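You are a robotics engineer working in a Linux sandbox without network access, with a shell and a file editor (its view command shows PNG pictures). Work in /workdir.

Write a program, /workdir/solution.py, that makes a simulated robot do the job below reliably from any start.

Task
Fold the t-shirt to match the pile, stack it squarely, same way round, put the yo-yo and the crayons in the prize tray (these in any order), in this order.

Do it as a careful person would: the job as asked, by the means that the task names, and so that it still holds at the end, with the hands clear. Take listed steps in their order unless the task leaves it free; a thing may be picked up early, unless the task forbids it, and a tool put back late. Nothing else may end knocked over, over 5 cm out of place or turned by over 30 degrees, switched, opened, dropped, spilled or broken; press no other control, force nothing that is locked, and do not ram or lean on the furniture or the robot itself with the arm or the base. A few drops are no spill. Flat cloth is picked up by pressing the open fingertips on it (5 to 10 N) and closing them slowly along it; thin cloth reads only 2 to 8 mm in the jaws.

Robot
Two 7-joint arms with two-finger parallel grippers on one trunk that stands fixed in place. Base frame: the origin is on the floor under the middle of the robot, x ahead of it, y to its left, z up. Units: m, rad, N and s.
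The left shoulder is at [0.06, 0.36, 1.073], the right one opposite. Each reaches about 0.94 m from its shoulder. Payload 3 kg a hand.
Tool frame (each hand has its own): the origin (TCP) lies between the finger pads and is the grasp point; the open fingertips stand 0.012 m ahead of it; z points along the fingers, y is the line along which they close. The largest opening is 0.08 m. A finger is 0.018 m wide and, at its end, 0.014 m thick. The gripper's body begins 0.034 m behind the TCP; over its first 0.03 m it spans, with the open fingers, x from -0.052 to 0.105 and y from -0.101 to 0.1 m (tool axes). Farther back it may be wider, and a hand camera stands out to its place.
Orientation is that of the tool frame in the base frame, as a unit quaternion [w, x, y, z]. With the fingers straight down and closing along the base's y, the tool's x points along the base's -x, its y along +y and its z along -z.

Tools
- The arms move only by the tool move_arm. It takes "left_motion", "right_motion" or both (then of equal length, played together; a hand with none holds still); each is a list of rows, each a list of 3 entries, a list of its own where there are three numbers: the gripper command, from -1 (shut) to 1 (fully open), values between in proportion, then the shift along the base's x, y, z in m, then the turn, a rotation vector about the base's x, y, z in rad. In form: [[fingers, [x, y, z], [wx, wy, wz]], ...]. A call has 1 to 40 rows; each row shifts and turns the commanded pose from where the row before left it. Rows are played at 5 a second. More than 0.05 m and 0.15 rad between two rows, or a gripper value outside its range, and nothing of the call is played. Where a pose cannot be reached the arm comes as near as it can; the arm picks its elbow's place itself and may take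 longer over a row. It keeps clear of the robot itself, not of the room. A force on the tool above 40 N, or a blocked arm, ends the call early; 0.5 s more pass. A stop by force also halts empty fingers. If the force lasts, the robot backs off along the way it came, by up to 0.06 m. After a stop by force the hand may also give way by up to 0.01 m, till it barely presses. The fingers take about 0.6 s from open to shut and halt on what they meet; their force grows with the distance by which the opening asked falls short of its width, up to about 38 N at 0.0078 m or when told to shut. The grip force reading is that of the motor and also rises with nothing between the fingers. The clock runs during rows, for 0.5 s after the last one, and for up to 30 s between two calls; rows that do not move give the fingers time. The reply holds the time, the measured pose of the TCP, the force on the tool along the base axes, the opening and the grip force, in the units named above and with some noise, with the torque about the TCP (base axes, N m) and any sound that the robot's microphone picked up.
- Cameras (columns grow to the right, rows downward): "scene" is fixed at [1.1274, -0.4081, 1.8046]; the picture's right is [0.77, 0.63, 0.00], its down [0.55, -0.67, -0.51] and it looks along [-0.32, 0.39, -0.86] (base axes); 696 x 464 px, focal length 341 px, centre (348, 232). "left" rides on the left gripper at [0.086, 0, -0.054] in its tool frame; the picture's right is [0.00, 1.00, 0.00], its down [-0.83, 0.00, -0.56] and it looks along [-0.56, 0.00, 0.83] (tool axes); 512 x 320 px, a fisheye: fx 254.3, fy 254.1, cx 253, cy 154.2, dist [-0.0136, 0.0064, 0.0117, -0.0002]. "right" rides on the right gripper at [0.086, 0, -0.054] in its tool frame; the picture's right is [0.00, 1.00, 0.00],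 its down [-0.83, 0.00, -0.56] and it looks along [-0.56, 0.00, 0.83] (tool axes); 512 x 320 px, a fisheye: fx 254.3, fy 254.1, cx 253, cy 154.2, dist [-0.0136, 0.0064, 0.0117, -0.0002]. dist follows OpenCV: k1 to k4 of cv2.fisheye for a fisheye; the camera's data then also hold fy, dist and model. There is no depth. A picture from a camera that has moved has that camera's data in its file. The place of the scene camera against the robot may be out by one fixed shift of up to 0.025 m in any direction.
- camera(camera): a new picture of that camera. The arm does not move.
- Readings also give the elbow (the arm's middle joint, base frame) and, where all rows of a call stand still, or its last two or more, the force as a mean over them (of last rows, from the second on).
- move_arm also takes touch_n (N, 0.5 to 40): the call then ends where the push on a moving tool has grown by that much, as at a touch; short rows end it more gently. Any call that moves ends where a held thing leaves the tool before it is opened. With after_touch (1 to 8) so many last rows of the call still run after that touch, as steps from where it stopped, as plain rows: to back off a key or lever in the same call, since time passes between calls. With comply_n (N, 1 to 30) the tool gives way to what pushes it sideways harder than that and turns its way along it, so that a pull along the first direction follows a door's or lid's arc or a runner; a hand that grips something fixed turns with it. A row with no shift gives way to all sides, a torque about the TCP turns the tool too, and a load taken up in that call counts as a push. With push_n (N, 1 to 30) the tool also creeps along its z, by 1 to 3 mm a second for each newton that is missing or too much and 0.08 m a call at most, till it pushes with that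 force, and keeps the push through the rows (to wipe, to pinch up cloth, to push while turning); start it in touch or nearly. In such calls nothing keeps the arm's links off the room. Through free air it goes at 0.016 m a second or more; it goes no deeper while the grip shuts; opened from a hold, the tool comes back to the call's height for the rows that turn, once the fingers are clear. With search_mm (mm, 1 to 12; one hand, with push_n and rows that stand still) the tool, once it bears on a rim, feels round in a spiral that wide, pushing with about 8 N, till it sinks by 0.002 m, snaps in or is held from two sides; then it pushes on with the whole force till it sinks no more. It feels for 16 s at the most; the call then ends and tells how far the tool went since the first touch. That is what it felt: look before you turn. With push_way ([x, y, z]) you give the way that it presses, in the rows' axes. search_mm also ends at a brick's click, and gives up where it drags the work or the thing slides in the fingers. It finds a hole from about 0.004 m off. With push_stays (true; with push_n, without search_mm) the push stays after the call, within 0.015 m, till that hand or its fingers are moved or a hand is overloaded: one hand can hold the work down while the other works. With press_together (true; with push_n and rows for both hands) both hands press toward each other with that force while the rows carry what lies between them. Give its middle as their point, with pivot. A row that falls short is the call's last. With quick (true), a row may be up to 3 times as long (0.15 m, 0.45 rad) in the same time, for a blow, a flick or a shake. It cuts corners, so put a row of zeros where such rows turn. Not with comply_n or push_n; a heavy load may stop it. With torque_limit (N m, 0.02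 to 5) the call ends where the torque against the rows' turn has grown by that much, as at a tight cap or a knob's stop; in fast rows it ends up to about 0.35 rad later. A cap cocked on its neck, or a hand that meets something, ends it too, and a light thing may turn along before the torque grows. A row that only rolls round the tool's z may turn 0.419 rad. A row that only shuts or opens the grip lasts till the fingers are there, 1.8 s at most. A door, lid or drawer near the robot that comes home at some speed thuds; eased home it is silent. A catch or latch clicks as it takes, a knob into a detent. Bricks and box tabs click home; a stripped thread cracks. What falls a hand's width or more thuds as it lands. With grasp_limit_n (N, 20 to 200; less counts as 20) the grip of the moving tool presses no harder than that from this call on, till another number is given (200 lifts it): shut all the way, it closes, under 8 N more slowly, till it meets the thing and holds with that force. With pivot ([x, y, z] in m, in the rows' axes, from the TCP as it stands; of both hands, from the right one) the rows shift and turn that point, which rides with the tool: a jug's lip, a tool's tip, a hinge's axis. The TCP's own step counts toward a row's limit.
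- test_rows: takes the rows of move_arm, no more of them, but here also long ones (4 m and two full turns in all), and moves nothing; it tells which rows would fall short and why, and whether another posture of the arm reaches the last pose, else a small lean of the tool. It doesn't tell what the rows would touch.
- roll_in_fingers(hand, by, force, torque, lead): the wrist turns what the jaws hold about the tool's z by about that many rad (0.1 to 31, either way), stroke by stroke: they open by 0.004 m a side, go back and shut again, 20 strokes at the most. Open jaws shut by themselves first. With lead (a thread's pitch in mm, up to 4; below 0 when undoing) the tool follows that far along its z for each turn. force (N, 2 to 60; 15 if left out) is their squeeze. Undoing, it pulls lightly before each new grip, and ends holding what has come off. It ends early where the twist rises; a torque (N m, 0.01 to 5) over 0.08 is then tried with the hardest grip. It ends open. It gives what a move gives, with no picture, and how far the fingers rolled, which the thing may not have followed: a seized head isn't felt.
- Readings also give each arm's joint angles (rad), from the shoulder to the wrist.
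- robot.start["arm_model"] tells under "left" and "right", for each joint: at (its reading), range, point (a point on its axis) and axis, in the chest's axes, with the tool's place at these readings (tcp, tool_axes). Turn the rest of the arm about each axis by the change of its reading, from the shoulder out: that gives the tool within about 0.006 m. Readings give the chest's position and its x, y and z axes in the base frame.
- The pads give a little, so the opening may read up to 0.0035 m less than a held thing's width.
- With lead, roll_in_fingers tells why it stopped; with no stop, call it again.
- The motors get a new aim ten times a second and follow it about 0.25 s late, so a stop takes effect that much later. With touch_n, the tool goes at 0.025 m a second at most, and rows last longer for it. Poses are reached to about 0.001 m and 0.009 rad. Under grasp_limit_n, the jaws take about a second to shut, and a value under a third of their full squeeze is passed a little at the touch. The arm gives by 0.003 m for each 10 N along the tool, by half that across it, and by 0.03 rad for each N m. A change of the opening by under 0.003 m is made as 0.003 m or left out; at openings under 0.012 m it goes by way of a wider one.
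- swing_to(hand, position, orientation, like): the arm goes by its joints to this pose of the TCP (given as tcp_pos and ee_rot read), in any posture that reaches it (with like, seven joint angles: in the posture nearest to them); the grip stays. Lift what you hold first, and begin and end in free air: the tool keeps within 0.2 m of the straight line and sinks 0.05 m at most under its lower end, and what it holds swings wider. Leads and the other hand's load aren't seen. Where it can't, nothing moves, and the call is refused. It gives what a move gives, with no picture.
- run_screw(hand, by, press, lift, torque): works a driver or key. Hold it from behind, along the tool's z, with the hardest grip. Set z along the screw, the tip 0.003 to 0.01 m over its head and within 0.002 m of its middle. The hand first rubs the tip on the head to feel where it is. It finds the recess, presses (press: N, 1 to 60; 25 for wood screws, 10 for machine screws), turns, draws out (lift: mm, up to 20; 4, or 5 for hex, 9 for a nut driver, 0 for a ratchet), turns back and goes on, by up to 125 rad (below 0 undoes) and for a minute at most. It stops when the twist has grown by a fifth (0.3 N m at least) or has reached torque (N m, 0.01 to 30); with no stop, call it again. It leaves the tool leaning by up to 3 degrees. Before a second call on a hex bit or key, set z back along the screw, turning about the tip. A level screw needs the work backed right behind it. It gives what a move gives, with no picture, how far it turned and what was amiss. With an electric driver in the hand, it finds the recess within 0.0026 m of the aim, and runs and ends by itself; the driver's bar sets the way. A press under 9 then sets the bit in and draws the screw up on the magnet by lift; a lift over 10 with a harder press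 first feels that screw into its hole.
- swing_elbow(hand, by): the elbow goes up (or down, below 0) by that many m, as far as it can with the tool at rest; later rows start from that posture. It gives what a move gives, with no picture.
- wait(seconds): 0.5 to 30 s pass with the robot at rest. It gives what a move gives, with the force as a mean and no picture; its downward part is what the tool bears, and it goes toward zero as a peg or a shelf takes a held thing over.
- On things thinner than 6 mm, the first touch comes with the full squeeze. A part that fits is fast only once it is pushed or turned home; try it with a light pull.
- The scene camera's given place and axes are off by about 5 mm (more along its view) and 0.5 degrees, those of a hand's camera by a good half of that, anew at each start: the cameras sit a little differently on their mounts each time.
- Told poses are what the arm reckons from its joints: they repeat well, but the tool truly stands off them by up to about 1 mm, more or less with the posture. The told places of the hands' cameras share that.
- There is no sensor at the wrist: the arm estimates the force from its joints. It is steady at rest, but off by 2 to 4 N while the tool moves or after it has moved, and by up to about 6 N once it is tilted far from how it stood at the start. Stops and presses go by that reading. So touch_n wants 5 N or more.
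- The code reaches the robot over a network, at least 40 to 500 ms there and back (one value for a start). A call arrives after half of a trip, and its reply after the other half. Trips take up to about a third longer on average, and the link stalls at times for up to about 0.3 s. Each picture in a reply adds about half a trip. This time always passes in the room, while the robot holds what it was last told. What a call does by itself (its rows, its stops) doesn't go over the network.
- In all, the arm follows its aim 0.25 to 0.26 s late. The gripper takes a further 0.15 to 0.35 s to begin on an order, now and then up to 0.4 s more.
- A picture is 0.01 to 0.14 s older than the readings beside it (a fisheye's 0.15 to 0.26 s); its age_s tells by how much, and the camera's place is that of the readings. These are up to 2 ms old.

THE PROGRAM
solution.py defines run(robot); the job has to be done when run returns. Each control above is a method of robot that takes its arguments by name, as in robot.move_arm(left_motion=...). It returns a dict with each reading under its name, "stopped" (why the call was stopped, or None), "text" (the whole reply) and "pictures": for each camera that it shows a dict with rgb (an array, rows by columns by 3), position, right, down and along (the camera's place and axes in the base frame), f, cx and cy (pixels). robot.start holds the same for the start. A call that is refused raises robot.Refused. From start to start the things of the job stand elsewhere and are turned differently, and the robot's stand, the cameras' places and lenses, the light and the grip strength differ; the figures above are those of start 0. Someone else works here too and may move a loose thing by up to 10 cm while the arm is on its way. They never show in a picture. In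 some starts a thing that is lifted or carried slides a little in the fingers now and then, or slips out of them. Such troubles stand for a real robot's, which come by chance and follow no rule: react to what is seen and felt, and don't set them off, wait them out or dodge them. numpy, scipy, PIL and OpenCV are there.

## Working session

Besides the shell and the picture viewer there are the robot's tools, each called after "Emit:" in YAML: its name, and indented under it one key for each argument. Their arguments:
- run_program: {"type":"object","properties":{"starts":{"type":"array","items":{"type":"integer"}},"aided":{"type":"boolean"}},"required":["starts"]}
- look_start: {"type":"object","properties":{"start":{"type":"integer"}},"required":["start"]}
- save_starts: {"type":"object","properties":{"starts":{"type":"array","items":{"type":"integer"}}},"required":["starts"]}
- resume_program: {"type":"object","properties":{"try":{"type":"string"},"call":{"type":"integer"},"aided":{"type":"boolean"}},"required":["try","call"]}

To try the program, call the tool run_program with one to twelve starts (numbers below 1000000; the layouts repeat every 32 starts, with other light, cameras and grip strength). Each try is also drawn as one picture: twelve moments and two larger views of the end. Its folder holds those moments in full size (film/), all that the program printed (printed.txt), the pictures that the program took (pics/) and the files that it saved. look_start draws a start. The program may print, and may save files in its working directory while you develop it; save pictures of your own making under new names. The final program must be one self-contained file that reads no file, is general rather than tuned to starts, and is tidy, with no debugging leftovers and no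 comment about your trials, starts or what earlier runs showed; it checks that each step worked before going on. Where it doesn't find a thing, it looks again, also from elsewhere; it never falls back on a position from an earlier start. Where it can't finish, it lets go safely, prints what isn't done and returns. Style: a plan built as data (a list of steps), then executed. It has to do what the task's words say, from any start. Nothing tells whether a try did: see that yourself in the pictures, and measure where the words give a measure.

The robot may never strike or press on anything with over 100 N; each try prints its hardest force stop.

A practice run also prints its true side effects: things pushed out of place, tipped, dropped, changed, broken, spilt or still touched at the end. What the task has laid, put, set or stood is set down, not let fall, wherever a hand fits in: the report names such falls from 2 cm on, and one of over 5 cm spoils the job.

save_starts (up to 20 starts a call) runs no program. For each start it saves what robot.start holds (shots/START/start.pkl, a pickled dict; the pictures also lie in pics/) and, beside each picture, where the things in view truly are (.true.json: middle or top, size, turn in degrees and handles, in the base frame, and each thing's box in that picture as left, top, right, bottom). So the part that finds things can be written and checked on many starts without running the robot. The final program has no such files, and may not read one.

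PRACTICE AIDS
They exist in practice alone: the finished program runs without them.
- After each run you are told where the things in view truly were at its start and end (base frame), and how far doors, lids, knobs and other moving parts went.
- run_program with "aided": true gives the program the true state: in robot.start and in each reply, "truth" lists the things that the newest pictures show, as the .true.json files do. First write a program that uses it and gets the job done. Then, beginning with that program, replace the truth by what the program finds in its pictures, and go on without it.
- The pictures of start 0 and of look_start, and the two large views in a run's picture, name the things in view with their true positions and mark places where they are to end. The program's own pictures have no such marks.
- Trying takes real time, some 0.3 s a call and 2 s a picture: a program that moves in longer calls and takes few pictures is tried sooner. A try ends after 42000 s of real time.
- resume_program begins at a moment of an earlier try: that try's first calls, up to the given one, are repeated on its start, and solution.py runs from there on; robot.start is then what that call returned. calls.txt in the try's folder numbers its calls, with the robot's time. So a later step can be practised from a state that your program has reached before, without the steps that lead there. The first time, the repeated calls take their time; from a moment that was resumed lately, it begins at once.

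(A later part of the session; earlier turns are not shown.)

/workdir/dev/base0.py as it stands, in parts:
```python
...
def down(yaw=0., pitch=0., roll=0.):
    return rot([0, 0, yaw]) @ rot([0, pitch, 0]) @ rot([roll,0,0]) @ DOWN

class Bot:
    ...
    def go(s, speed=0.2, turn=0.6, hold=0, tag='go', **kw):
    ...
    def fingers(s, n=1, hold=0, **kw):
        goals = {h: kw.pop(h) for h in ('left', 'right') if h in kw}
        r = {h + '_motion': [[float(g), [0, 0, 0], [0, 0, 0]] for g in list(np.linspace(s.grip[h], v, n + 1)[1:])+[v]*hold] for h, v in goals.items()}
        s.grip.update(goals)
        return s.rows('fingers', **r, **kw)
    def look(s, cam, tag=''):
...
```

Emit:
run_program:
  starts: [24]
  aided: true

```text
start 24: the program ran to its end; ended at 35 s after 19 calls; force stops 0; side effects: fd tee is still touched; picture: runs/003_start24/film.png
truly, at the start (base frame, m): orange t-shirt middle [0.435, 0.237, 0.763], its own corners (two of the hem, then the upper outer ends) [[0.461, 0.183, 0.742], [0.413, 0.207, 0.738], [0.468, 0.248, 0.738], [0.289, 0.229, 0.744]], the middle of its top edge [0.395, 0.276, 0.738], 20% lying open; yo-yo middle [0.634, 0.146, 0.753], turned -92.0 degrees; tray top [0.759, -0.458, 0.741], turned -100.0 degrees; crayons middle [0.572, 0.358, 0.747], turned -52.0 degrees; pizza box leaflet middle [0.83, 0.209, 0.869], turned -87.0 degrees; folded orange t-shirt middle [0.478, -0.444, 0.768], turned -90.0 degrees; prize tray middle [0.759, -0.458, 0.752], turned -100.0 degrees; folded orange t-shirt middle [0.476, -0.455, 0.747], turned -93.0 degrees
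truly, at the end (base frame, m): orange t-shirt middle [0.437, 0.155, 1.157], its own corners (two of the hem, then the upper outer ends) [[0.463, 0.098, 1.116], [0.435, 0.138, 1.052], [0.478, 0.192, 0.978], [0.345, 0.202, 1.187]], the middle of its top edge [0.412, 0.199, 1.059], 13% lying open; yo-yo middle [0.634, 0.146, 0.753], turned -92.0 degrees; tray top [0.759, -0.458, 0.741], turned -100.0 degrees; crayons middle [0.572, 0.358, 0.747], turned -52.0 degrees; folded orange t-shirt middle [0.478, -0.444, 0.768], turned -90.0 degrees; folded orange t-shirt middle [0.476, -0.455, 0.747], turned -93.0 degrees
998, 1.0998], [-0.4, -1.6, 2.0], 0.08, 0.0) None
look 7 left  real=17 [{'name': 'orange t-shirt', 'centre': [0.435, 0.237, 0.763], 'corners': [[0.568, 0.25, 0.766], [0.395, 0.351, 0.739], [0.287, 0.217, 0.745], [0.474, 0.114, 0.742]], 'top_z': 0.817, 'own_corners': [[0.461, 0.183, 0.742], [0.413, 0.207, 0.738], [0.468, 0.248, 0.738], [0.289, 0.229, 0.744]], 'lies_open': 0.2, 'neck': [0.395, 0.276, 0.738]}]
go             t=18.3 real=19 ('l', [0.4357, 0.2369, 0.9099], [-0.6, -0.7, -0.4], 0.08, 0.0) ('r', [0.4507, -0.2999, 1.0997], [2.2, -1.5, 2.3], 0.08, 0.0) None
go             t=20.6 real=33 ('l', [0.37, 0.2298, 0.7748], [0.5, -0.5, 0.4], 0.08, 0.1) ('r', [0.4506, -0.2999, 1.0998], [1.4, -2.1, 3.0], 0.08, 0.0) None
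look 8 scene  real=37 [{'name': 'orange t-shirt', 'centre': [0.434, 0.237, 0.762], 'corners': [[0.568, 0.248, 0.768], [0.395, 0.351, 0.739], [0.287, 0.217, 0.745], [0.475, 0.114, 0.74]], 'top_z': 0.817, 'own_corners': [[0.46, 0.183, 0.742], [0.413, 0.207, 0.738], [0.468, 0.248, 0.738], [0.289, 0.229, 0.744]], 'lies_open': 0.2, 'neck': [0.395, 0.276, 0.738]}]
fingers        t=29.0 real=139 ('l', [0.3697, 0.2299, 0.7752], [0.7, -0.4, -0.6], 0.007, 26.7) ('r', [0.4507, -0.2999, 1.0997], [1.4, -2.0, 3.1], 0.08, 0.1) None
go             t=33.8 real=200 ('l', [0.4004, 0.15, 1.2494], [0.0, 0.5, -2.0], 0.007, 25.2) ('r', [0.4507, -0.2999, 1.0997], [-0.4, -1.2, 2.5], 0.08, 0.1) None
look 9 scene  real=203 [{'name': 'orange t-shirt', 'centre': [0.437, 0.155, 1.157], 'corners': [[0.549, 0.114, 1.133], [0.42, 0.244, 1.025], [0.339, 0.188, 1.18], [0.438, 0.055, 1.147]], 'top_z': 1.276, 'own_corners': [[0.464, 0.098, 1.116], [0.435, 0.137, 1.052], [0.479, 0.19, 0.978], [0.346, 0.202, 1.187]], 'lies_open': 0.12, 'neck': [0.413, 0.198, 1.059]}]
look 10 right  real=209 [{'name': 'orange t-shirt', 'centre': [0.437, 0.155, 1.157], 'corners': [[0.548, 0.115, 1.132], [0.418, 0.246, 1.026], [0.338, 0.188, 1.18], [0.438, 0.055, 1.147]], 'top_z': 1.276, 'own_corners': [[0.463, 0.098, 1.115], [0.435, 0.139, 1.052], [0.478, 0.193, 0.978], [0.345, 0.202, 1.187]], 'lies_open': 0.13, 'neck': [0.412, 0.199, 1.059]}]
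look 11 left  real=216 [{'name': 'orange t-shirt', 'centre': [0.438, 0.154, 1.157], 'corners': [[0.549, 0.113, 1.133], [0.421, 0.243, 1.024], [0.338, 0.188, 1.18], [0.438, 0.055, 1.147]], 'top_z': 1.276, 'own_corners': [[0.464, 0.098, 1.116], [0.436, 0.137, 1.052], [0.481, 0.189, 0.978], [0.345, 0.202, 1.187]], 'lies_open': 0.12, 'neck': [0.414, 0.197, 1.059]}]
```

```bash
cd /workdir; ls -R runs/003_start24 | head -80; cat runs/003_start24/calls.txt | cut -c1-200; cut -c1-260 runs/003_start24/printed.txt; ls
```

```text
runs/003_start24:
calls.txt
film
film.png
p001_left.pkl
p002_right.pkl
p003_left.pkl
p004_right.pkl
p005_left.pkl
p006_right.pkl
p007_left.pkl
p008_scene.pkl
p009_scene.pkl
p010_right.pkl
p011_left.pkl
pics
printed.txt
solution.py

runs/003_start24/film:
00_0s.png
01_7s.png
02_7s.png
03_15s.png
04_21s.png
05_21s.png
06_21s.png
07_21s.png
08_29s.png
09_34s.png
10_34s.png
11_35s.png

runs/003_start24/pics:
000_left.json
000_left.png
000_right.json
000_right.png
000_scene.json
000_scene.png
002_left.json
002_left.png
003_right.json
003_right.png
006_left.json
006_left.png
007_right.json
007_right.png
009_left.json
009_left.png
010_right.json
010_right.png
013_left.json
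013_left.png
017_scene.json
017_scene.png
021_scene.json
021_scene.png
022_right.json
022_right.png
023_left.json
023_left.png
1 2.5 s move_arm
2 2.7 s camera
3 3.1 s camera
4 6.8 s move_arm
5 7.0 s camera
6 7.4 s camera
7 10.9 s move_arm
8 11.2 s camera
9 11.5 s camera
10 15.0 s move_arm
11 15.4 s camera
12 18.3 s move_arm
13 20.6 s move_arm
14 20.9 s camera
15 29.0 s move_arm
16 33.8 s move_arm
17 34.0 s camera
18 34.4 s camera
19 34.8 s camera
/workdir/runs/003_start24 [{'name': 'orange t-shirt', 'centre': [0.435, 0.237, 0.763], 'corners': [[0.568, 0.25, 0.766], [0.395, 0.351, 0.739], [0.287, 0.217, 0.745], [0.474, 0.114, 0.742]], 'top_z': 0.817, 'own_corners': [[0.461, 0.183, 0.742], [0.413, 0.207,
go             t=2.5 real=2 ('l', [0.4902, 0.2371, 0.9758], [1.1, 0.8, 0.5], 0.08, 0.1) ('r', [0.5349, -0.4405, 0.9861], [-0.6, 0.6, 2.3], 0.08, 0.1) None
dict_keys(['stopped', 'text', 'clock', 'left_tcp_pos', 'left_ee_rot', 'left_contact_force', 'left_mean force', 'left_torque', 'left_gripper_width', 'left_grasp_force', 'left_joint angles', 'left_elbow', 'right_tcp_pos', 'right_ee_rot', 'right_contact_force', '
left_tcp_pos: [0.4902, 0.2371, 0.9758]
left_ee_rot: [-0.208, 0.001, 0.978, -0.002]
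left_contact_force: [1.1, 0.8, 0.5]
left_mean force: [1.37, 0.7, 0.03]
left_torque: [0.0, -0.01, 0.19]
left_gripper_width: 0.08
left_grasp_force: 0.1
left_joint angles: [0.14, 0.059, 0.099, 2.21, 0.098, 1.283, 0.19]
left_elbow: [0.159, 0.3379, 1.3839]
right_tcp_pos: [0.5349, -0.4405, 0.9861]
right_ee_rot: [-0.208, -0.001, 0.978, 0.001]
right_contact_force: [-0.6, 0.6, 2.3]
right_mean force: [0.01, -0.56, 1.68]
right_torque: [0.03, 0.12, -0.03]
right_gripper_width: 0.08
right_grasp_force: 0.1
right_joint angles: [-0.047, 0.145, -0.101, 2.066, -0.047, 1.346, -0.133]
right_elbow: [0.1859, -0.374, 1.3739]
left joints allow a turn about the tool's z of: [3.84, -1.745]
right joints allow a turn about the tool's z of: [2.094, -3.491]
chest position: [0.0002, -0.0, 1.0731]
chest axes: [[1.0, -0.0001, -0.0001], [0.0001, 1.0, 0.0], [0.0001, 0.0, 1.0]] []
look 1 left  real=3 [{'name': 'orange t-shirt', 'centre': [0.435, 0.237, 0.763], 'corners': [[0.568, 0.25, 0.766], [0.395, 0.351, 0.739], [0.287, 0.217, 0.745], [0.474, 0.114, 0.742]], 'top_z': 0.817, 'own_corners': [[0.461, 0.183, 0.742], [0.413, 0.207, 0.738
look 2 right  real=4 [{'name': 'orange t-shirt', 'centre': [0.435, 0.237, 0.763], 'corners': [[0.568, 0.25, 0.766], [0.395, 0.351, 0.739], [0.287, 0.217, 0.745], [0.474, 0.114, 0.742]], 'top_z': 0.817, 'own_corners': [[0.461, 0.183, 0.742], [0.413, 0.207, 0.73
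go             t=6.8 real=7 ('l', [0.4253, 0.2601, 0.9528], [2.9, -0.2, -1.5], 0.08, 0.1) ('r', [0.4574, -0.4978, 0.9543], [0.1, -2.9, 1.8], 0.08, 0.1) None
look 3 left  real=8 [{'name': 'orange t-shirt', 'centre': [0.435, 0.237, 0.763], 'corners': [[0.568, 0.25, 0.766], [0.395, 0.351, 0.739], [0.287, 0.217, 0.745], [0.474, 0.114, 0.742]], 'top_z': 0.817, 'own_corners': [[0.461, 0.183, 0.742], [0.413, 0.207, 0.738
look 4 right  real=9 [{'name': 'orange t-shirt', 'centre': [0.435, 0.237, 0.763], 'corners': [[0.568, 0.25, 0.766], [0.395, 0.351, 0.739], [0.287, 0.217, 0.745], [0.474, 0.114, 0.742]], 'top_z': 0.817, 'own_corners': [[0.461, 0.183, 0.742], [0.413, 0.207, 0.73
go             t=10.9 real=11 ('l', [0.4099, 0.2371, 0.953], [0.9, 0.5, -1.5], 0.08, 0.1) ('r', [0.5263, -0.4829, 0.9526], [0.2, 0.6, 3.3], 0.08, 0.1) None
look 5 left  real=12 [{'name': 'orange t-shirt', 'centre': [0.435, 0.237, 0.763], 'corners': [[0.568, 0.25, 0.766], [0.395, 0.351, 0.739], [0.287, 0.217, 0.745], [0.474, 0.114, 0.742]], 'top_z': 0.817, 'own_corners': [[0.461, 0.183, 0.742], [0.413, 0.207, 0.73
look 6 right  real=13 [{'name': 'orange t-shirt', 'centre': [0.435, 0.237, 0.763], 'corners': [[0.568, 0.25, 0.766], [0.395, 0.351, 0.739], [0.287, 0.217, 0.745], [0.474, 0.114, 0.742]], 'top_z': 0.817, 'own_corners': [[0.461, 0.183, 0.742], [0.413, 0.207, 0.7
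go             t=15.0 real=16 ('l', [0.4264, 0.2135, 0.9523], [-0.8, -0.1, -1.2], 0.08, 0.1) ('r', [0.4506, -0.2998, 1.0998], [-0.4, -1.6, 2.0], 0.08, 0.0) None
look 7 left  real=17 [{'name': 'orange t-shirt', 'centre': [0.435, 0.237, 0.763], 'corners': [[0.568, 0.25, 0.766], [0.395, 0.351, 0.739], [0.287, 0.217, 0.745], [0.474, 0.114, 0.742]], 'top_z': 0.817, 'own_corners': [[0.461, 0.183, 0.742], [0.413, 0.207, 0.73
go             t=18.3 real=19 ('l', [0.4357, 0.2369, 0.9099], [-0.6, -0.7, -0.4], 0.08, 0.0) ('r', [0.4507, -0.2999, 1.0997], [2.2, -1.5, 2.3], 0.08, 0.0) None
go             t=20.6 real=33 ('l', [0.37, 0.2298, 0.7748], [0.5, -0.5, 0.4], 0.08, 0.1) ('r', [0.4506, -0.2999, 1.0998], [1.4, -2.1, 3.0], 0.08, 0.0) None
look 8 scene  real=37 [{'name': 'orange t-shirt', 'centre': [0.434, 0.237, 0.762], 'corners': [[0.568, 0.248, 0.768], [0.395, 0.351, 0.739], [0.287, 0.217, 0.745], [0.475, 0.114, 0.74]], 'top_z': 0.817, 'own_corners': [[0.46, 0.183, 0.742], [0.413, 0.207, 0.73
fingers        t=29.0 real=139 ('l', [0.3697, 0.2299, 0.7752], [0.7, -0.4, -0.6], 0.007, 26.7) ('r', [0.4507, -0.2999, 1.0997], [1.4, -2.0, 3.1], 0.08, 0.1) None
go             t=33.8 real=200 ('l', [0.4004, 0.15, 1.2494], [0.0, 0.5, -2.0], 0.007, 25.2) ('r', [0.4507, -0.2999, 1.0997], [-0.4, -1.2, 2.5], 0.08, 0.1) None
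look 9 scene  real=203 [{'name': 'orange t-shirt', 'centre': [0.437, 0.155, 1.157], 'corners': [[0.549, 0.114, 1.133], [0.42, 0.244, 1.025], [0.339, 0.188, 1.18], [0.438, 0.055, 1.147]], 'top_z': 1.276, 'own_corners': [[0.464, 0.098, 1.116], [0.435, 0.137, 1.0
look 10 right  real=209 [{'name': 'orange t-shirt', 'centre': [0.437, 0.155, 1.157], 'corners': [[0.548, 0.115, 1.132], [0.418, 0.246, 1.026], [0.338, 0.188, 1.18], [0.438, 0.055, 1.147]], 'top_z': 1.276, 'own_corners': [[0.463, 0.098, 1.115], [0.435, 0.139, 1
look 11 left  real=216 [{'name': 'orange t-shirt', 'centre': [0.438, 0.154, 1.157], 'corners': [[0.549, 0.113, 1.133], [0.421, 0.243, 1.024], [0.338, 0.188, 1.18], [0.438, 0.055, 1.147]], 'top_z': 1.276, 'own_corners': [[0.464, 0.098, 1.116], [0.436, 0.137, 1.
dev
pics
runs
shots
solution.py
start0
tmp
```

View /workdir/runs/003_start24/film.png

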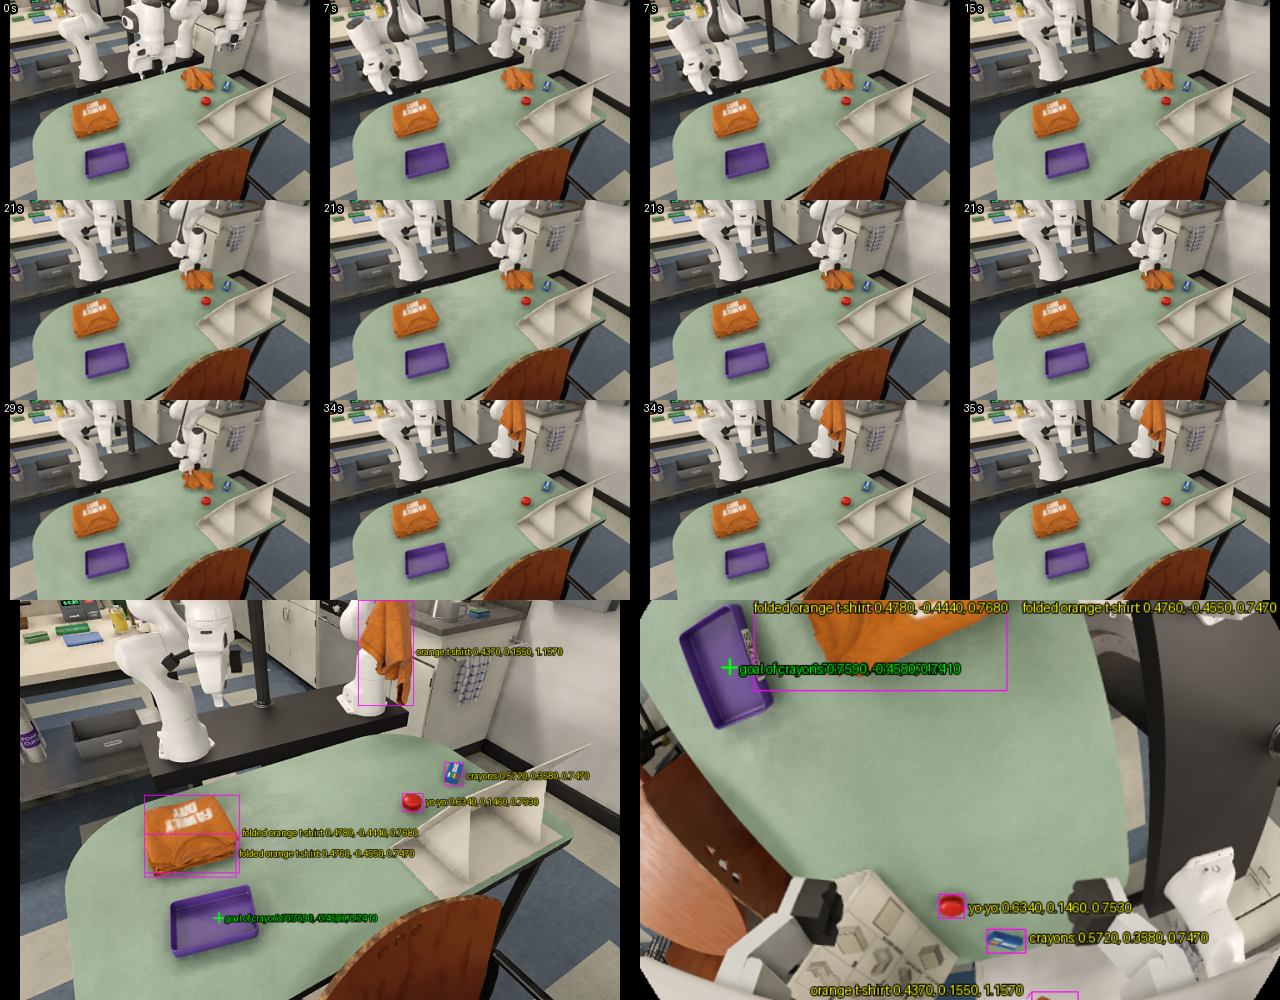

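```bash
cd /workdir && cat > dev/mont.py <<'EOF'
import sys,glob,cv2,numpy as np,os
# mont.py out scale cols files...
out,sc,cols=sys.argv[1],float(sys.argv[2]),int(sys.argv[3])
ims=[]
for f in sys.argv[4:]:
    im=cv2.imread(f)
    if im is None: continue
    if f.endswith('_left.png') or f.endswith('_right.png'): im=im[::-1,::-1].copy()
    if ims:
        H,W=ims[0].shape[:2]; k=min(W/im.shape[1],H/im.shape[0])
        r=cv2.resize(im,None,fx=k,fy=k,interpolation=cv2.INTER_AREA if k<1 else cv2.INTER_CUBIC)[:H,:W]
        im=np.zeros_like(ims[0]); im[:r.shape[0],:r.shape[1]]=r
    else: im=cv2.resize(im,None,fx=sc,fy=sc,interpolation=cv2.INTER_AREA if sc<1 else cv2.INTER_CUBIC)
    parts=f.split('/'); lab=(parts[1].replace('start','s')+' ' if parts[0]=='runs' else '')+os.path.basename(f)[:-4]
    cv2.putText(im,lab,(3,13),0,0.42,(0,0,0),3);cv2.putText(im,lab,(3,13),0,0.42,(0,255,255),1)
    ims.append(im)
while len(ims)%cols: ims.append(np.zeros_like(ims[0]))
cv2.imwrite(out,np.vstack([np.hstack(ims[i:i+cols]) for i in range(0,len(ims),cols)]))
EOF
python3 dev/mont.py tmp/a.png 1.5 2 runs/003_start24/pics/{002,006,009,013}_left.png runs/003_start24/pics/{003,010}_right.png
```

```text
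(no output)
```

View /workdir/tmp/a.png

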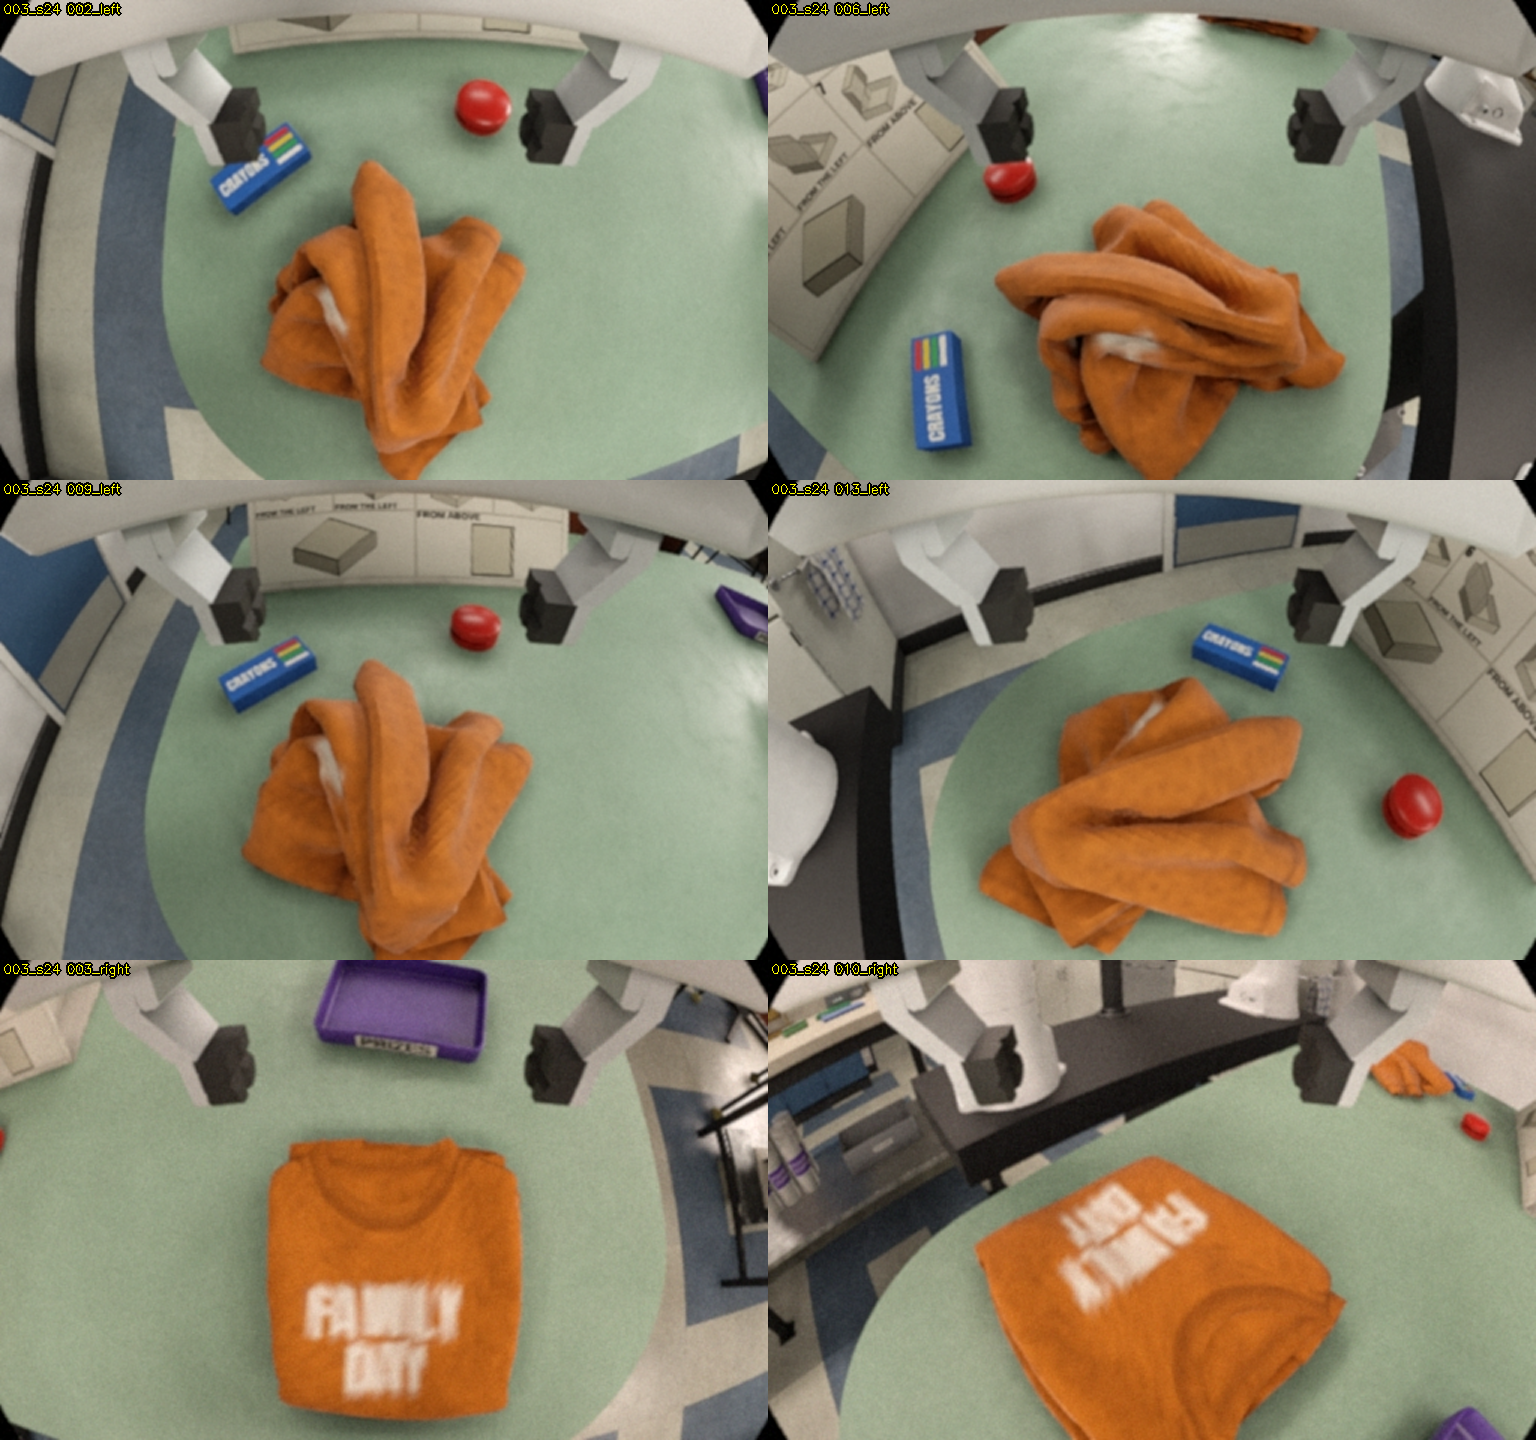

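```bash
cd /workdir && cat > dev/top.py <<'EOF'
import numpy as np, cv2, pickle, json
def project(c,P):
    d=P-c['position']; x,y,z=d@c['right'],d@c['down'],d@c['along']
    if c.get('model')=='fisheye':
        r=np.hypot(x,y)+1e-12; t=np.arctan2(r,z); k=c['dist']
        td=t*(1+k[0]*t**2+k[1]*t**4+k[2]*t**6+k[3]*t**8)
        return np.stack([c['cx']+c['f']*td*x/r,c['cy']+c['fy']*td*y/r],-1)
    z=np.where(z>1e-3,z,1e-9)
    return np.stack([c['cx']+c['f']*x/z,c['cy']+c.get('fy',c['f'])*y/z],-1)
def ortho(c,z,x0=0.0,x1=1.4,y0=-1.1,y1=1.0,res=0.005):
    X,Y=np.meshgrid(np.arange(x1,x0,-res),np.arange(y1,y0,-res),indexing='ij')
    uv=project(c,np.stack([X,Y,np.full_like(X,z)],-1)).astype(np.float32)
    return cv2.remap(np.ascontiguousarray(c['rgb'][...,::-1]),uv[...,0],uv[...,1],cv2.INTER_LINEAR)
if __name__=='__main__':
    ims=[]
    for i in [0,1,2,5,6,7,11,16,21,23,24,27]:
        d=pickle.load(open(f'shots/{i}/start.pkl','rb'))
        im=ortho(d['pictures']['scene'],0.74)
        px=lambda x,y:(int((1.0-y)/0.005),int((1.4-x)/0.005))
        for y in (0.36,-0.36):
            cv2.circle(im,px(0.06,y),int(0.79/0.005),(0,0,255),1);cv2.circle(im,px(0.06,y),int(0.88/0.005),(255,0,0),1)
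        for x in np.arange(0,1.4,0.2):
            for y in np.arange(-1,1,0.2): cv2.circle(im,px(x,y),1,(0,0,0),-1)
        cv2.putText(im,str(i),(5,25),0,0.8,(0,0,255),2)
        ims.append(im)
    cv2.imwrite('tmp/a.png',np.vstack([np.hstack(ims[j:j+3]) for j in range(0,12,3)]))
    for i in range(32):
        d=pickle.load(open(f'shots/{i}/start.pkl','rb')); c=d['pictures']['scene']; l=d['pictures']['left']
        print(i,c['position'],c['f'],c.get('dist'),c['rgb'].shape,l['f'],l['rgb'].shape,d['left_tcp_pos'],d['right_tcp_pos'],d['chest position'])
EOF
python3 dev/top.py
```

```text
0 [ 1.1274 -0.4081  1.8046] 340.6 None (464, 696, 3) 254.3 (320, 512, 3) [0.3026, 0.7031, 0.9987] [0.4071, -0.0579, 1.0704] [-0.0, 0.0, 1.0731]
1 [ 0.8049 -1.0402  1.5323] 383.8 None (464, 696, 3) 254.3 (320, 512, 3) [0.5151, 0.0112, 1.0256] [0.3946, -0.4091, 1.0934] [-0.0001, -0.0001, 1.073]
2 [ 1.1164 -0.5519  1.6846] 495.2 None (464, 696, 3) 254.3 (320, 512, 3) [0.5676, 0.0089, 1.084] [0.5182, -0.4416, 1.042] [-0.0, 0.0, 1.0729]
3 [ 1.2333 -0.7195  1.5503] 394.8 None (464, 696, 3) 254.3 (320, 512, 3) [0.4794, 0.2454, 1.0747] [0.5185, -0.2551, 1.0187] [-0.0001, -0.0, 1.073]
4 [1.2682 0.1617 1.487 ] 554.4 None (464, 696, 3) 254.3 (320, 512, 3) [0.4462, 0.4173, 1.0286] [0.591, 0.005, 1.0996] [0.0002, 0.0001, 1.0729]
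5 [ 1.5603 -0.1682  1.1314] 553.3 None (464, 696, 3) 254.3 (320, 512, 3) [0.4398, 0.288, 1.0463] [0.632, -0.2352, 1.0849] [-0.0001, -0.0, 1.0729]
6 [ 1.4783 -0.3848  1.5102] 486.4 None (464, 696, 3) 254.3 (320, 512, 3) [0.5888, 0.3128, 1.004] [0.54, -0.2129, 1.0239] [-0.0, -0.0002, 1.073]
7 [ 0.9445 -0.2337  1.718 ] 385.0 None (464, 696, 3) 254.3 (320, 512, 3) [0.4457, 0.5263, 1.0887] [0.5905, 0.0058, 1.022] [0.0, -0.0001, 1.073]
8 [ 1.1771 -0.6902  1.4314] 429.7 None (464, 696, 3) 254.3 (320, 512, 3) [0.4565, 0.2539, 1.0995] [0.5089, -0.2202, 1.0372] [-0.0001, -0.0002, 1.0729]
9 [1.1867 0.0531 1.6623] 567.8 None (464, 696, 3) 254.3 (320, 512, 3) [0.4998, 0.4109, 1.0572] [0.5484, -0.0281, 1.1084] [-0.0001, -0.0, 1.0729]
10 [ 1.0857 -0.6608  1.4164] 420.5 None (464, 696, 3) 254.3 (320, 512, 3) [0.4388, 0.4214, 1.0059] [0.4075, -0.044, 1.0782] [0.0001, -0.0002, 1.0732]
11 [1.2616 0.0304 1.7302] 569.1 None (464, 696, 3) 254.3 (320, 512, 3) [0.5354, 0.4087, 1.0454] [0.5913, -0.1046, 1.0595] [0.0, 0.0, 1.0731]
12 [ 1.2334 -0.6017  1.4647] 464.1 None (464, 696, 3) 254.3 (320, 512, 3) [0.6113, 0.2123, 1.0802] [0.4923, -0.2746, 1.0233] [0.0, -0.0001, 1.073]
13 [ 1.2208 -0.5224  1.5994] 408.4 None (464, 696, 3) 254.3 (320, 512, 3) [0.458, 0.3264, 1.0674] [0.5957, -0.1327, 1.0961] [-0.0001, 0.0002, 1.0733]
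14 [1.4398 0.1256 1.6216] 554.7 None (464, 696, 3) 254.3 (320, 512, 3) [0.479, 0.3046, 1.0797] [0.5388, -0.1055, 1.0565] [-0.0, 0.0, 1.0729]
15 [ 1.1178 -0.7522  1.3996] 410.5 None (464, 696, 3) 254.3 (320, 512, 3) [0.4643, 0.4389, 1.0051] [0.4082, -0.0407, 1.0805] [-0.0001, -0.0, 1.0729]
16 [ 1.304  -0.5031  1.5051] 522.4 None (464, 696, 3) 254.3 (320, 512, 3) [0.5618, 0.11, 1.0539] [0.4513, -0.4091, 1.1003] [-0.0002, -0.0, 1.0731]
17 [1.2185 0.2624 1.9834] 637.4 None (464, 696, 3) 254.3 (320, 512, 3) [0.4934, 0.3474, 1.0949] [0.5962, -0.1028, 1.0374] [-0.0001, -0.0001, 1.0731]
18 [1.2046 0.5655 1.5769] 591.1 None (464, 696, 3) 254.3 (320, 512, 3) [0.4673, 0.4779, 1.0168] [0.4076, -0.0455, 1.072] [-0.0001, 0.0001, 1.073]
19 [ 1.3091 -0.5013  1.462 ] 456.3 None (464, 696, 3) 254.3 (320, 512, 3) [0.592, 0.3462, 1.0728] [0.5531, -0.1294, 1.0891] [-0.0, 0.0, 1.073]
20 [ 1.0723 -0.3124  1.7366] 422.7 None (464, 696, 3) 254.3 (320, 512, 3) [0.592, 0.2457, 1.1129] [0.4942, -0.1493, 1.0078] [0.0, -0.0, 1.073]
21 [ 1.159  -1.0146  1.808 ] 544.0 None (464, 696, 3) 254.3 (320, 512, 3) [0.5796, 0.191, 1.1017] [0.4996, -0.1927, 1.0705] [0.0001, -0.0002, 1.073]
22 [ 0.9665 -0.6093  1.7287] 382.8 None (464, 696, 3) 254.3 (320, 512, 3) [0.5814, 0.2733, 1.0833] [0.5325, -0.2283, 1.0354] [0.0, 0.0002, 1.073]
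23 [ 1.1218 -0.2594  1.3429] 479.7 None (464, 696, 3) 254.3 (320, 512, 3) [0.3274, 0.4474, 1.0736] [0.4057, 0.0623, 1.0683] [0.0001, 0.0001, 1.0731]
24 [ 1.2814 -0.4938  1.4606] 455.5 None (464, 696, 3) 254.3 (320, 512, 3) [0.5413, 0.3043, 1.0066] [0.6275, -0.1784, 1.0192] [0.0001, -0.0, 1.0731]
25 [ 1.031  -0.5265  1.7256] 384.0 None (464, 696, 3) 254.3 (320, 512, 3) [0.4515, 0.2713, 1.071] [0.5219, -0.1921, 1.0556] [0.0001, 0.0001, 1.073]
26 [ 0.0858 -0.8657  1.5287] 605.5 None (464, 696, 3) 254.3 (320, 512, 3) [0.4943, 0.1579, 1.0388] [0.4905, -0.2656, 1.0745] [-0.0001, -0.0001, 1.0731]
27 [1.3159 0.1311 1.6014] 547.1 None (464, 696, 3) 254.3 (320, 512, 3) [0.5318, 0.1926, 1.0184] [0.5462, -0.2026, 1.0216] [-0.0, 0.0, 1.0731]
28 [1.1215 0.2985 1.6517] 621.5 None (464, 696, 3) 254.3 (320, 512, 3) [0.41, 0.3819, 1.0889] [0.4075, -0.049, 1.0685] [-0.0, 0.0002, 1.0732]
29 [ 1.2547 -0.1844  1.6427] 490.6 None (464, 696, 3) 254.3 (320, 512, 3) [0.4457, 0.3347, 1.0302] [0.6443, -0.0238, 1.0527] [-0.0, -0.0001, 1.0729]
30 [ 0.2955 -0.9407  1.4039] 526.2 None (464, 696, 3) 254.3 (320, 512, 3) [0.5146, 0.2968, 1.0761] [0.5685, -0.175, 1.0529] [-0.0001, 0.0002, 1.0731]
31 [ 1.2792 -0.3705  1.6586] 417.3 None (464, 696, 3) 254.3 (320, 512, 3) [0.4936, 0.2091, 1.0696] [0.5684, -0.2425, 1.0706] [0.0001, -0.0001, 1.073]
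```

View /workdir/tmp/a.png

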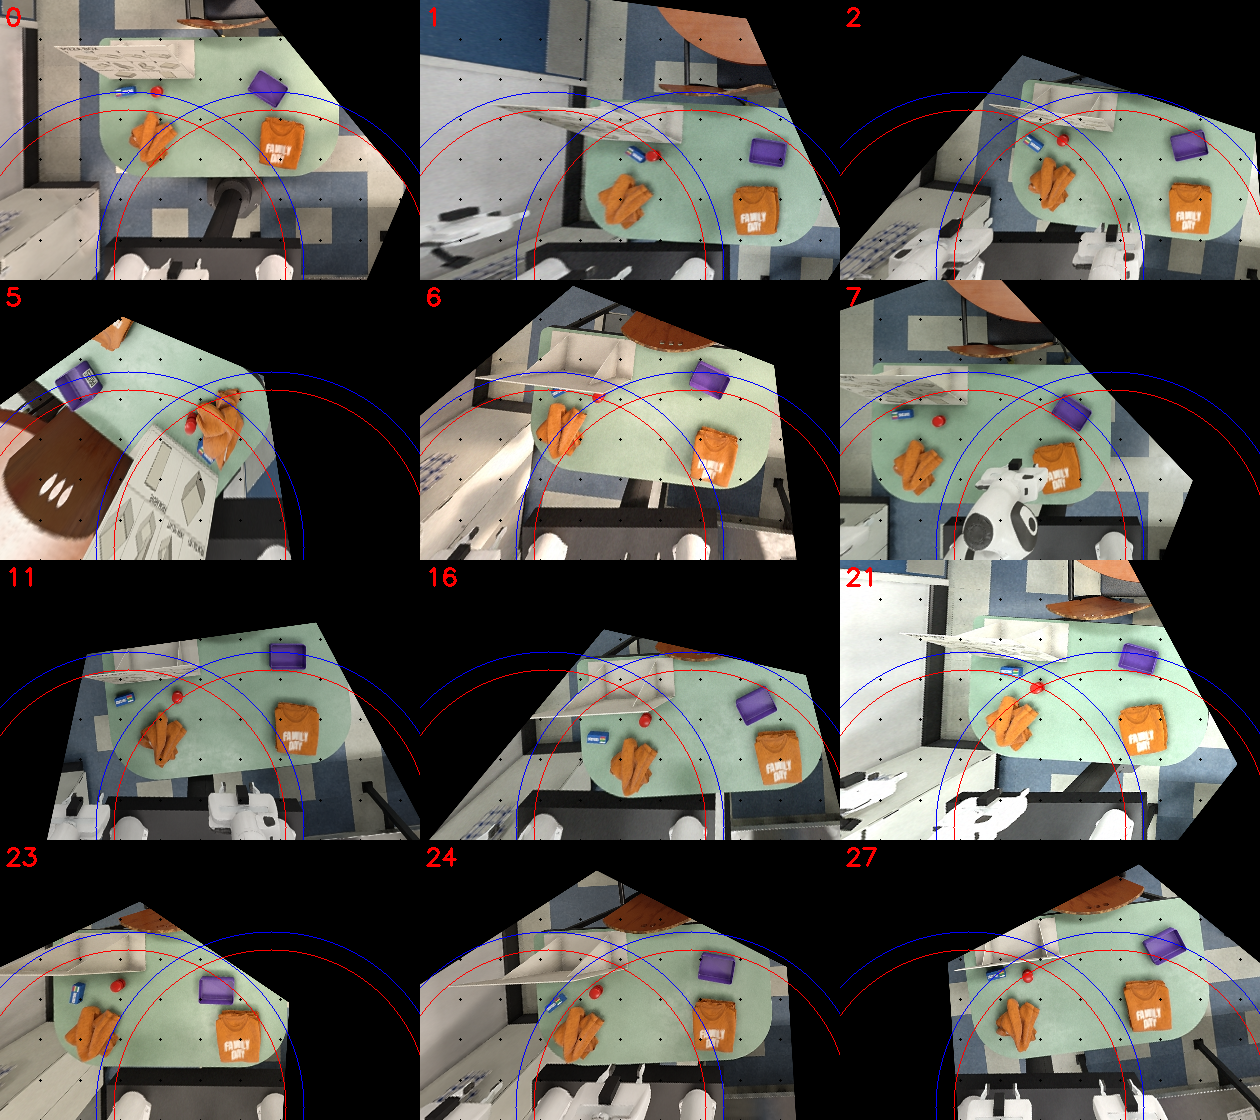

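```bash
cd /workdir && cat > dev/e2.py <<'EOF'
def view(target, dist, yaw, pitch):
    R = down(yaw, pitch)
    al = R @ np.array([-0.56, 0, 0.83]); up = -R @ np.array([-0.83, 0, -0.56])
    v = al * np.cos(0.17) + up * np.sin(0.17)
    return np.array(target) - v * dist - R @ np.array([0.086, 0, -0.054]), R
def shirt(tr): return [t for t in tr if t['name'] == 'orange t-shirt'][0]
def run(robot):
    b = Bot(robot)
    st = int(os.getcwd().split('start')[-1])
    S = shirt(robot.start['truth']); zt = [t for t in robot.start['truth'] if t['name']=='yo-yo'][0]['foot_top_z'][0]
    print(S, zt)
    c = np.array(S['own_corners'][3]); p = c + [0.018, 0, 0]; p[2] = zt
    b.grip['left'] = {24: 0.0, 56: 0.5, 88: -0.25}[st]
    b.go(left=(p + [-0.02, 0, 0.12], down(0, -0.0)), right=([0.45,-0.35,1.1], down(1.2)), speed=0.24)
    b.go(left=(p + [0, 0, 0.025], down(0, -0.0)), speed=0.15)
    b.go(left=(p + [0, 0, 0.005], None), speed=0.02, touch_n=6)
    b.look('left')
    g0 = b.grip['left']; b.grip['left'] = -1
    rows = [[float(g), [0, 0, 0.0002 * (-1) ** i], [0, 0, 0]] for i, g in enumerate(list(np.linspace(g0, -1, 7)[1:]) + [-1] * 2)]
    b.rows('pinch', left_motion=rows, **({'push_n': 7} if st == 24 else {}))
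    b.look('left')
    b.go(left=([0.40, 0.10, 1.45], down(-0.6)), speed=0.24)
    b.go(right=view([0.40, 0.10, 1.1], 0.6, 1.5, -0.9), speed=0.24)
    b.look('right'); b.look('scene')
    if st == 24:
        b.go(left=([0.42, 0.38, 1.40], down(-0.6)), right=([0.45, -0.6, 1.15], down(0.3, 0.3)), speed=0.24)
        b.go(left=([0.42, -0.2, 0.78], down(-0.6)), speed=0.2)
    elif st == 56:
        b.go(left=([0.40, -0.15, 1.35], down(-0.6)), right=([0.45, -0.6, 1.15], down(0.3, 0.3)), speed=0.24)
        b.go(left=([0.40, 0.3, 0.9], down(-0.6)), speed=0.2)
        b.go(left=([0.40, 0.42, 0.78], down(-0.6)), speed=0.2)
    else:
        return
    b.fingers(left=0.5)
    b.go(left=([0.4, 0.5, 1.2], down(0, 0.3)), speed=0.24)
    b.go(right=view([0.45, 0.05, 0.74], 0.55, 0, 0.3), speed=0.24)
    b.look('right'); b.look('scene')
EOF
cat dev/base0.py dev/e2.py > solution.py
```

```text
(no output)
```

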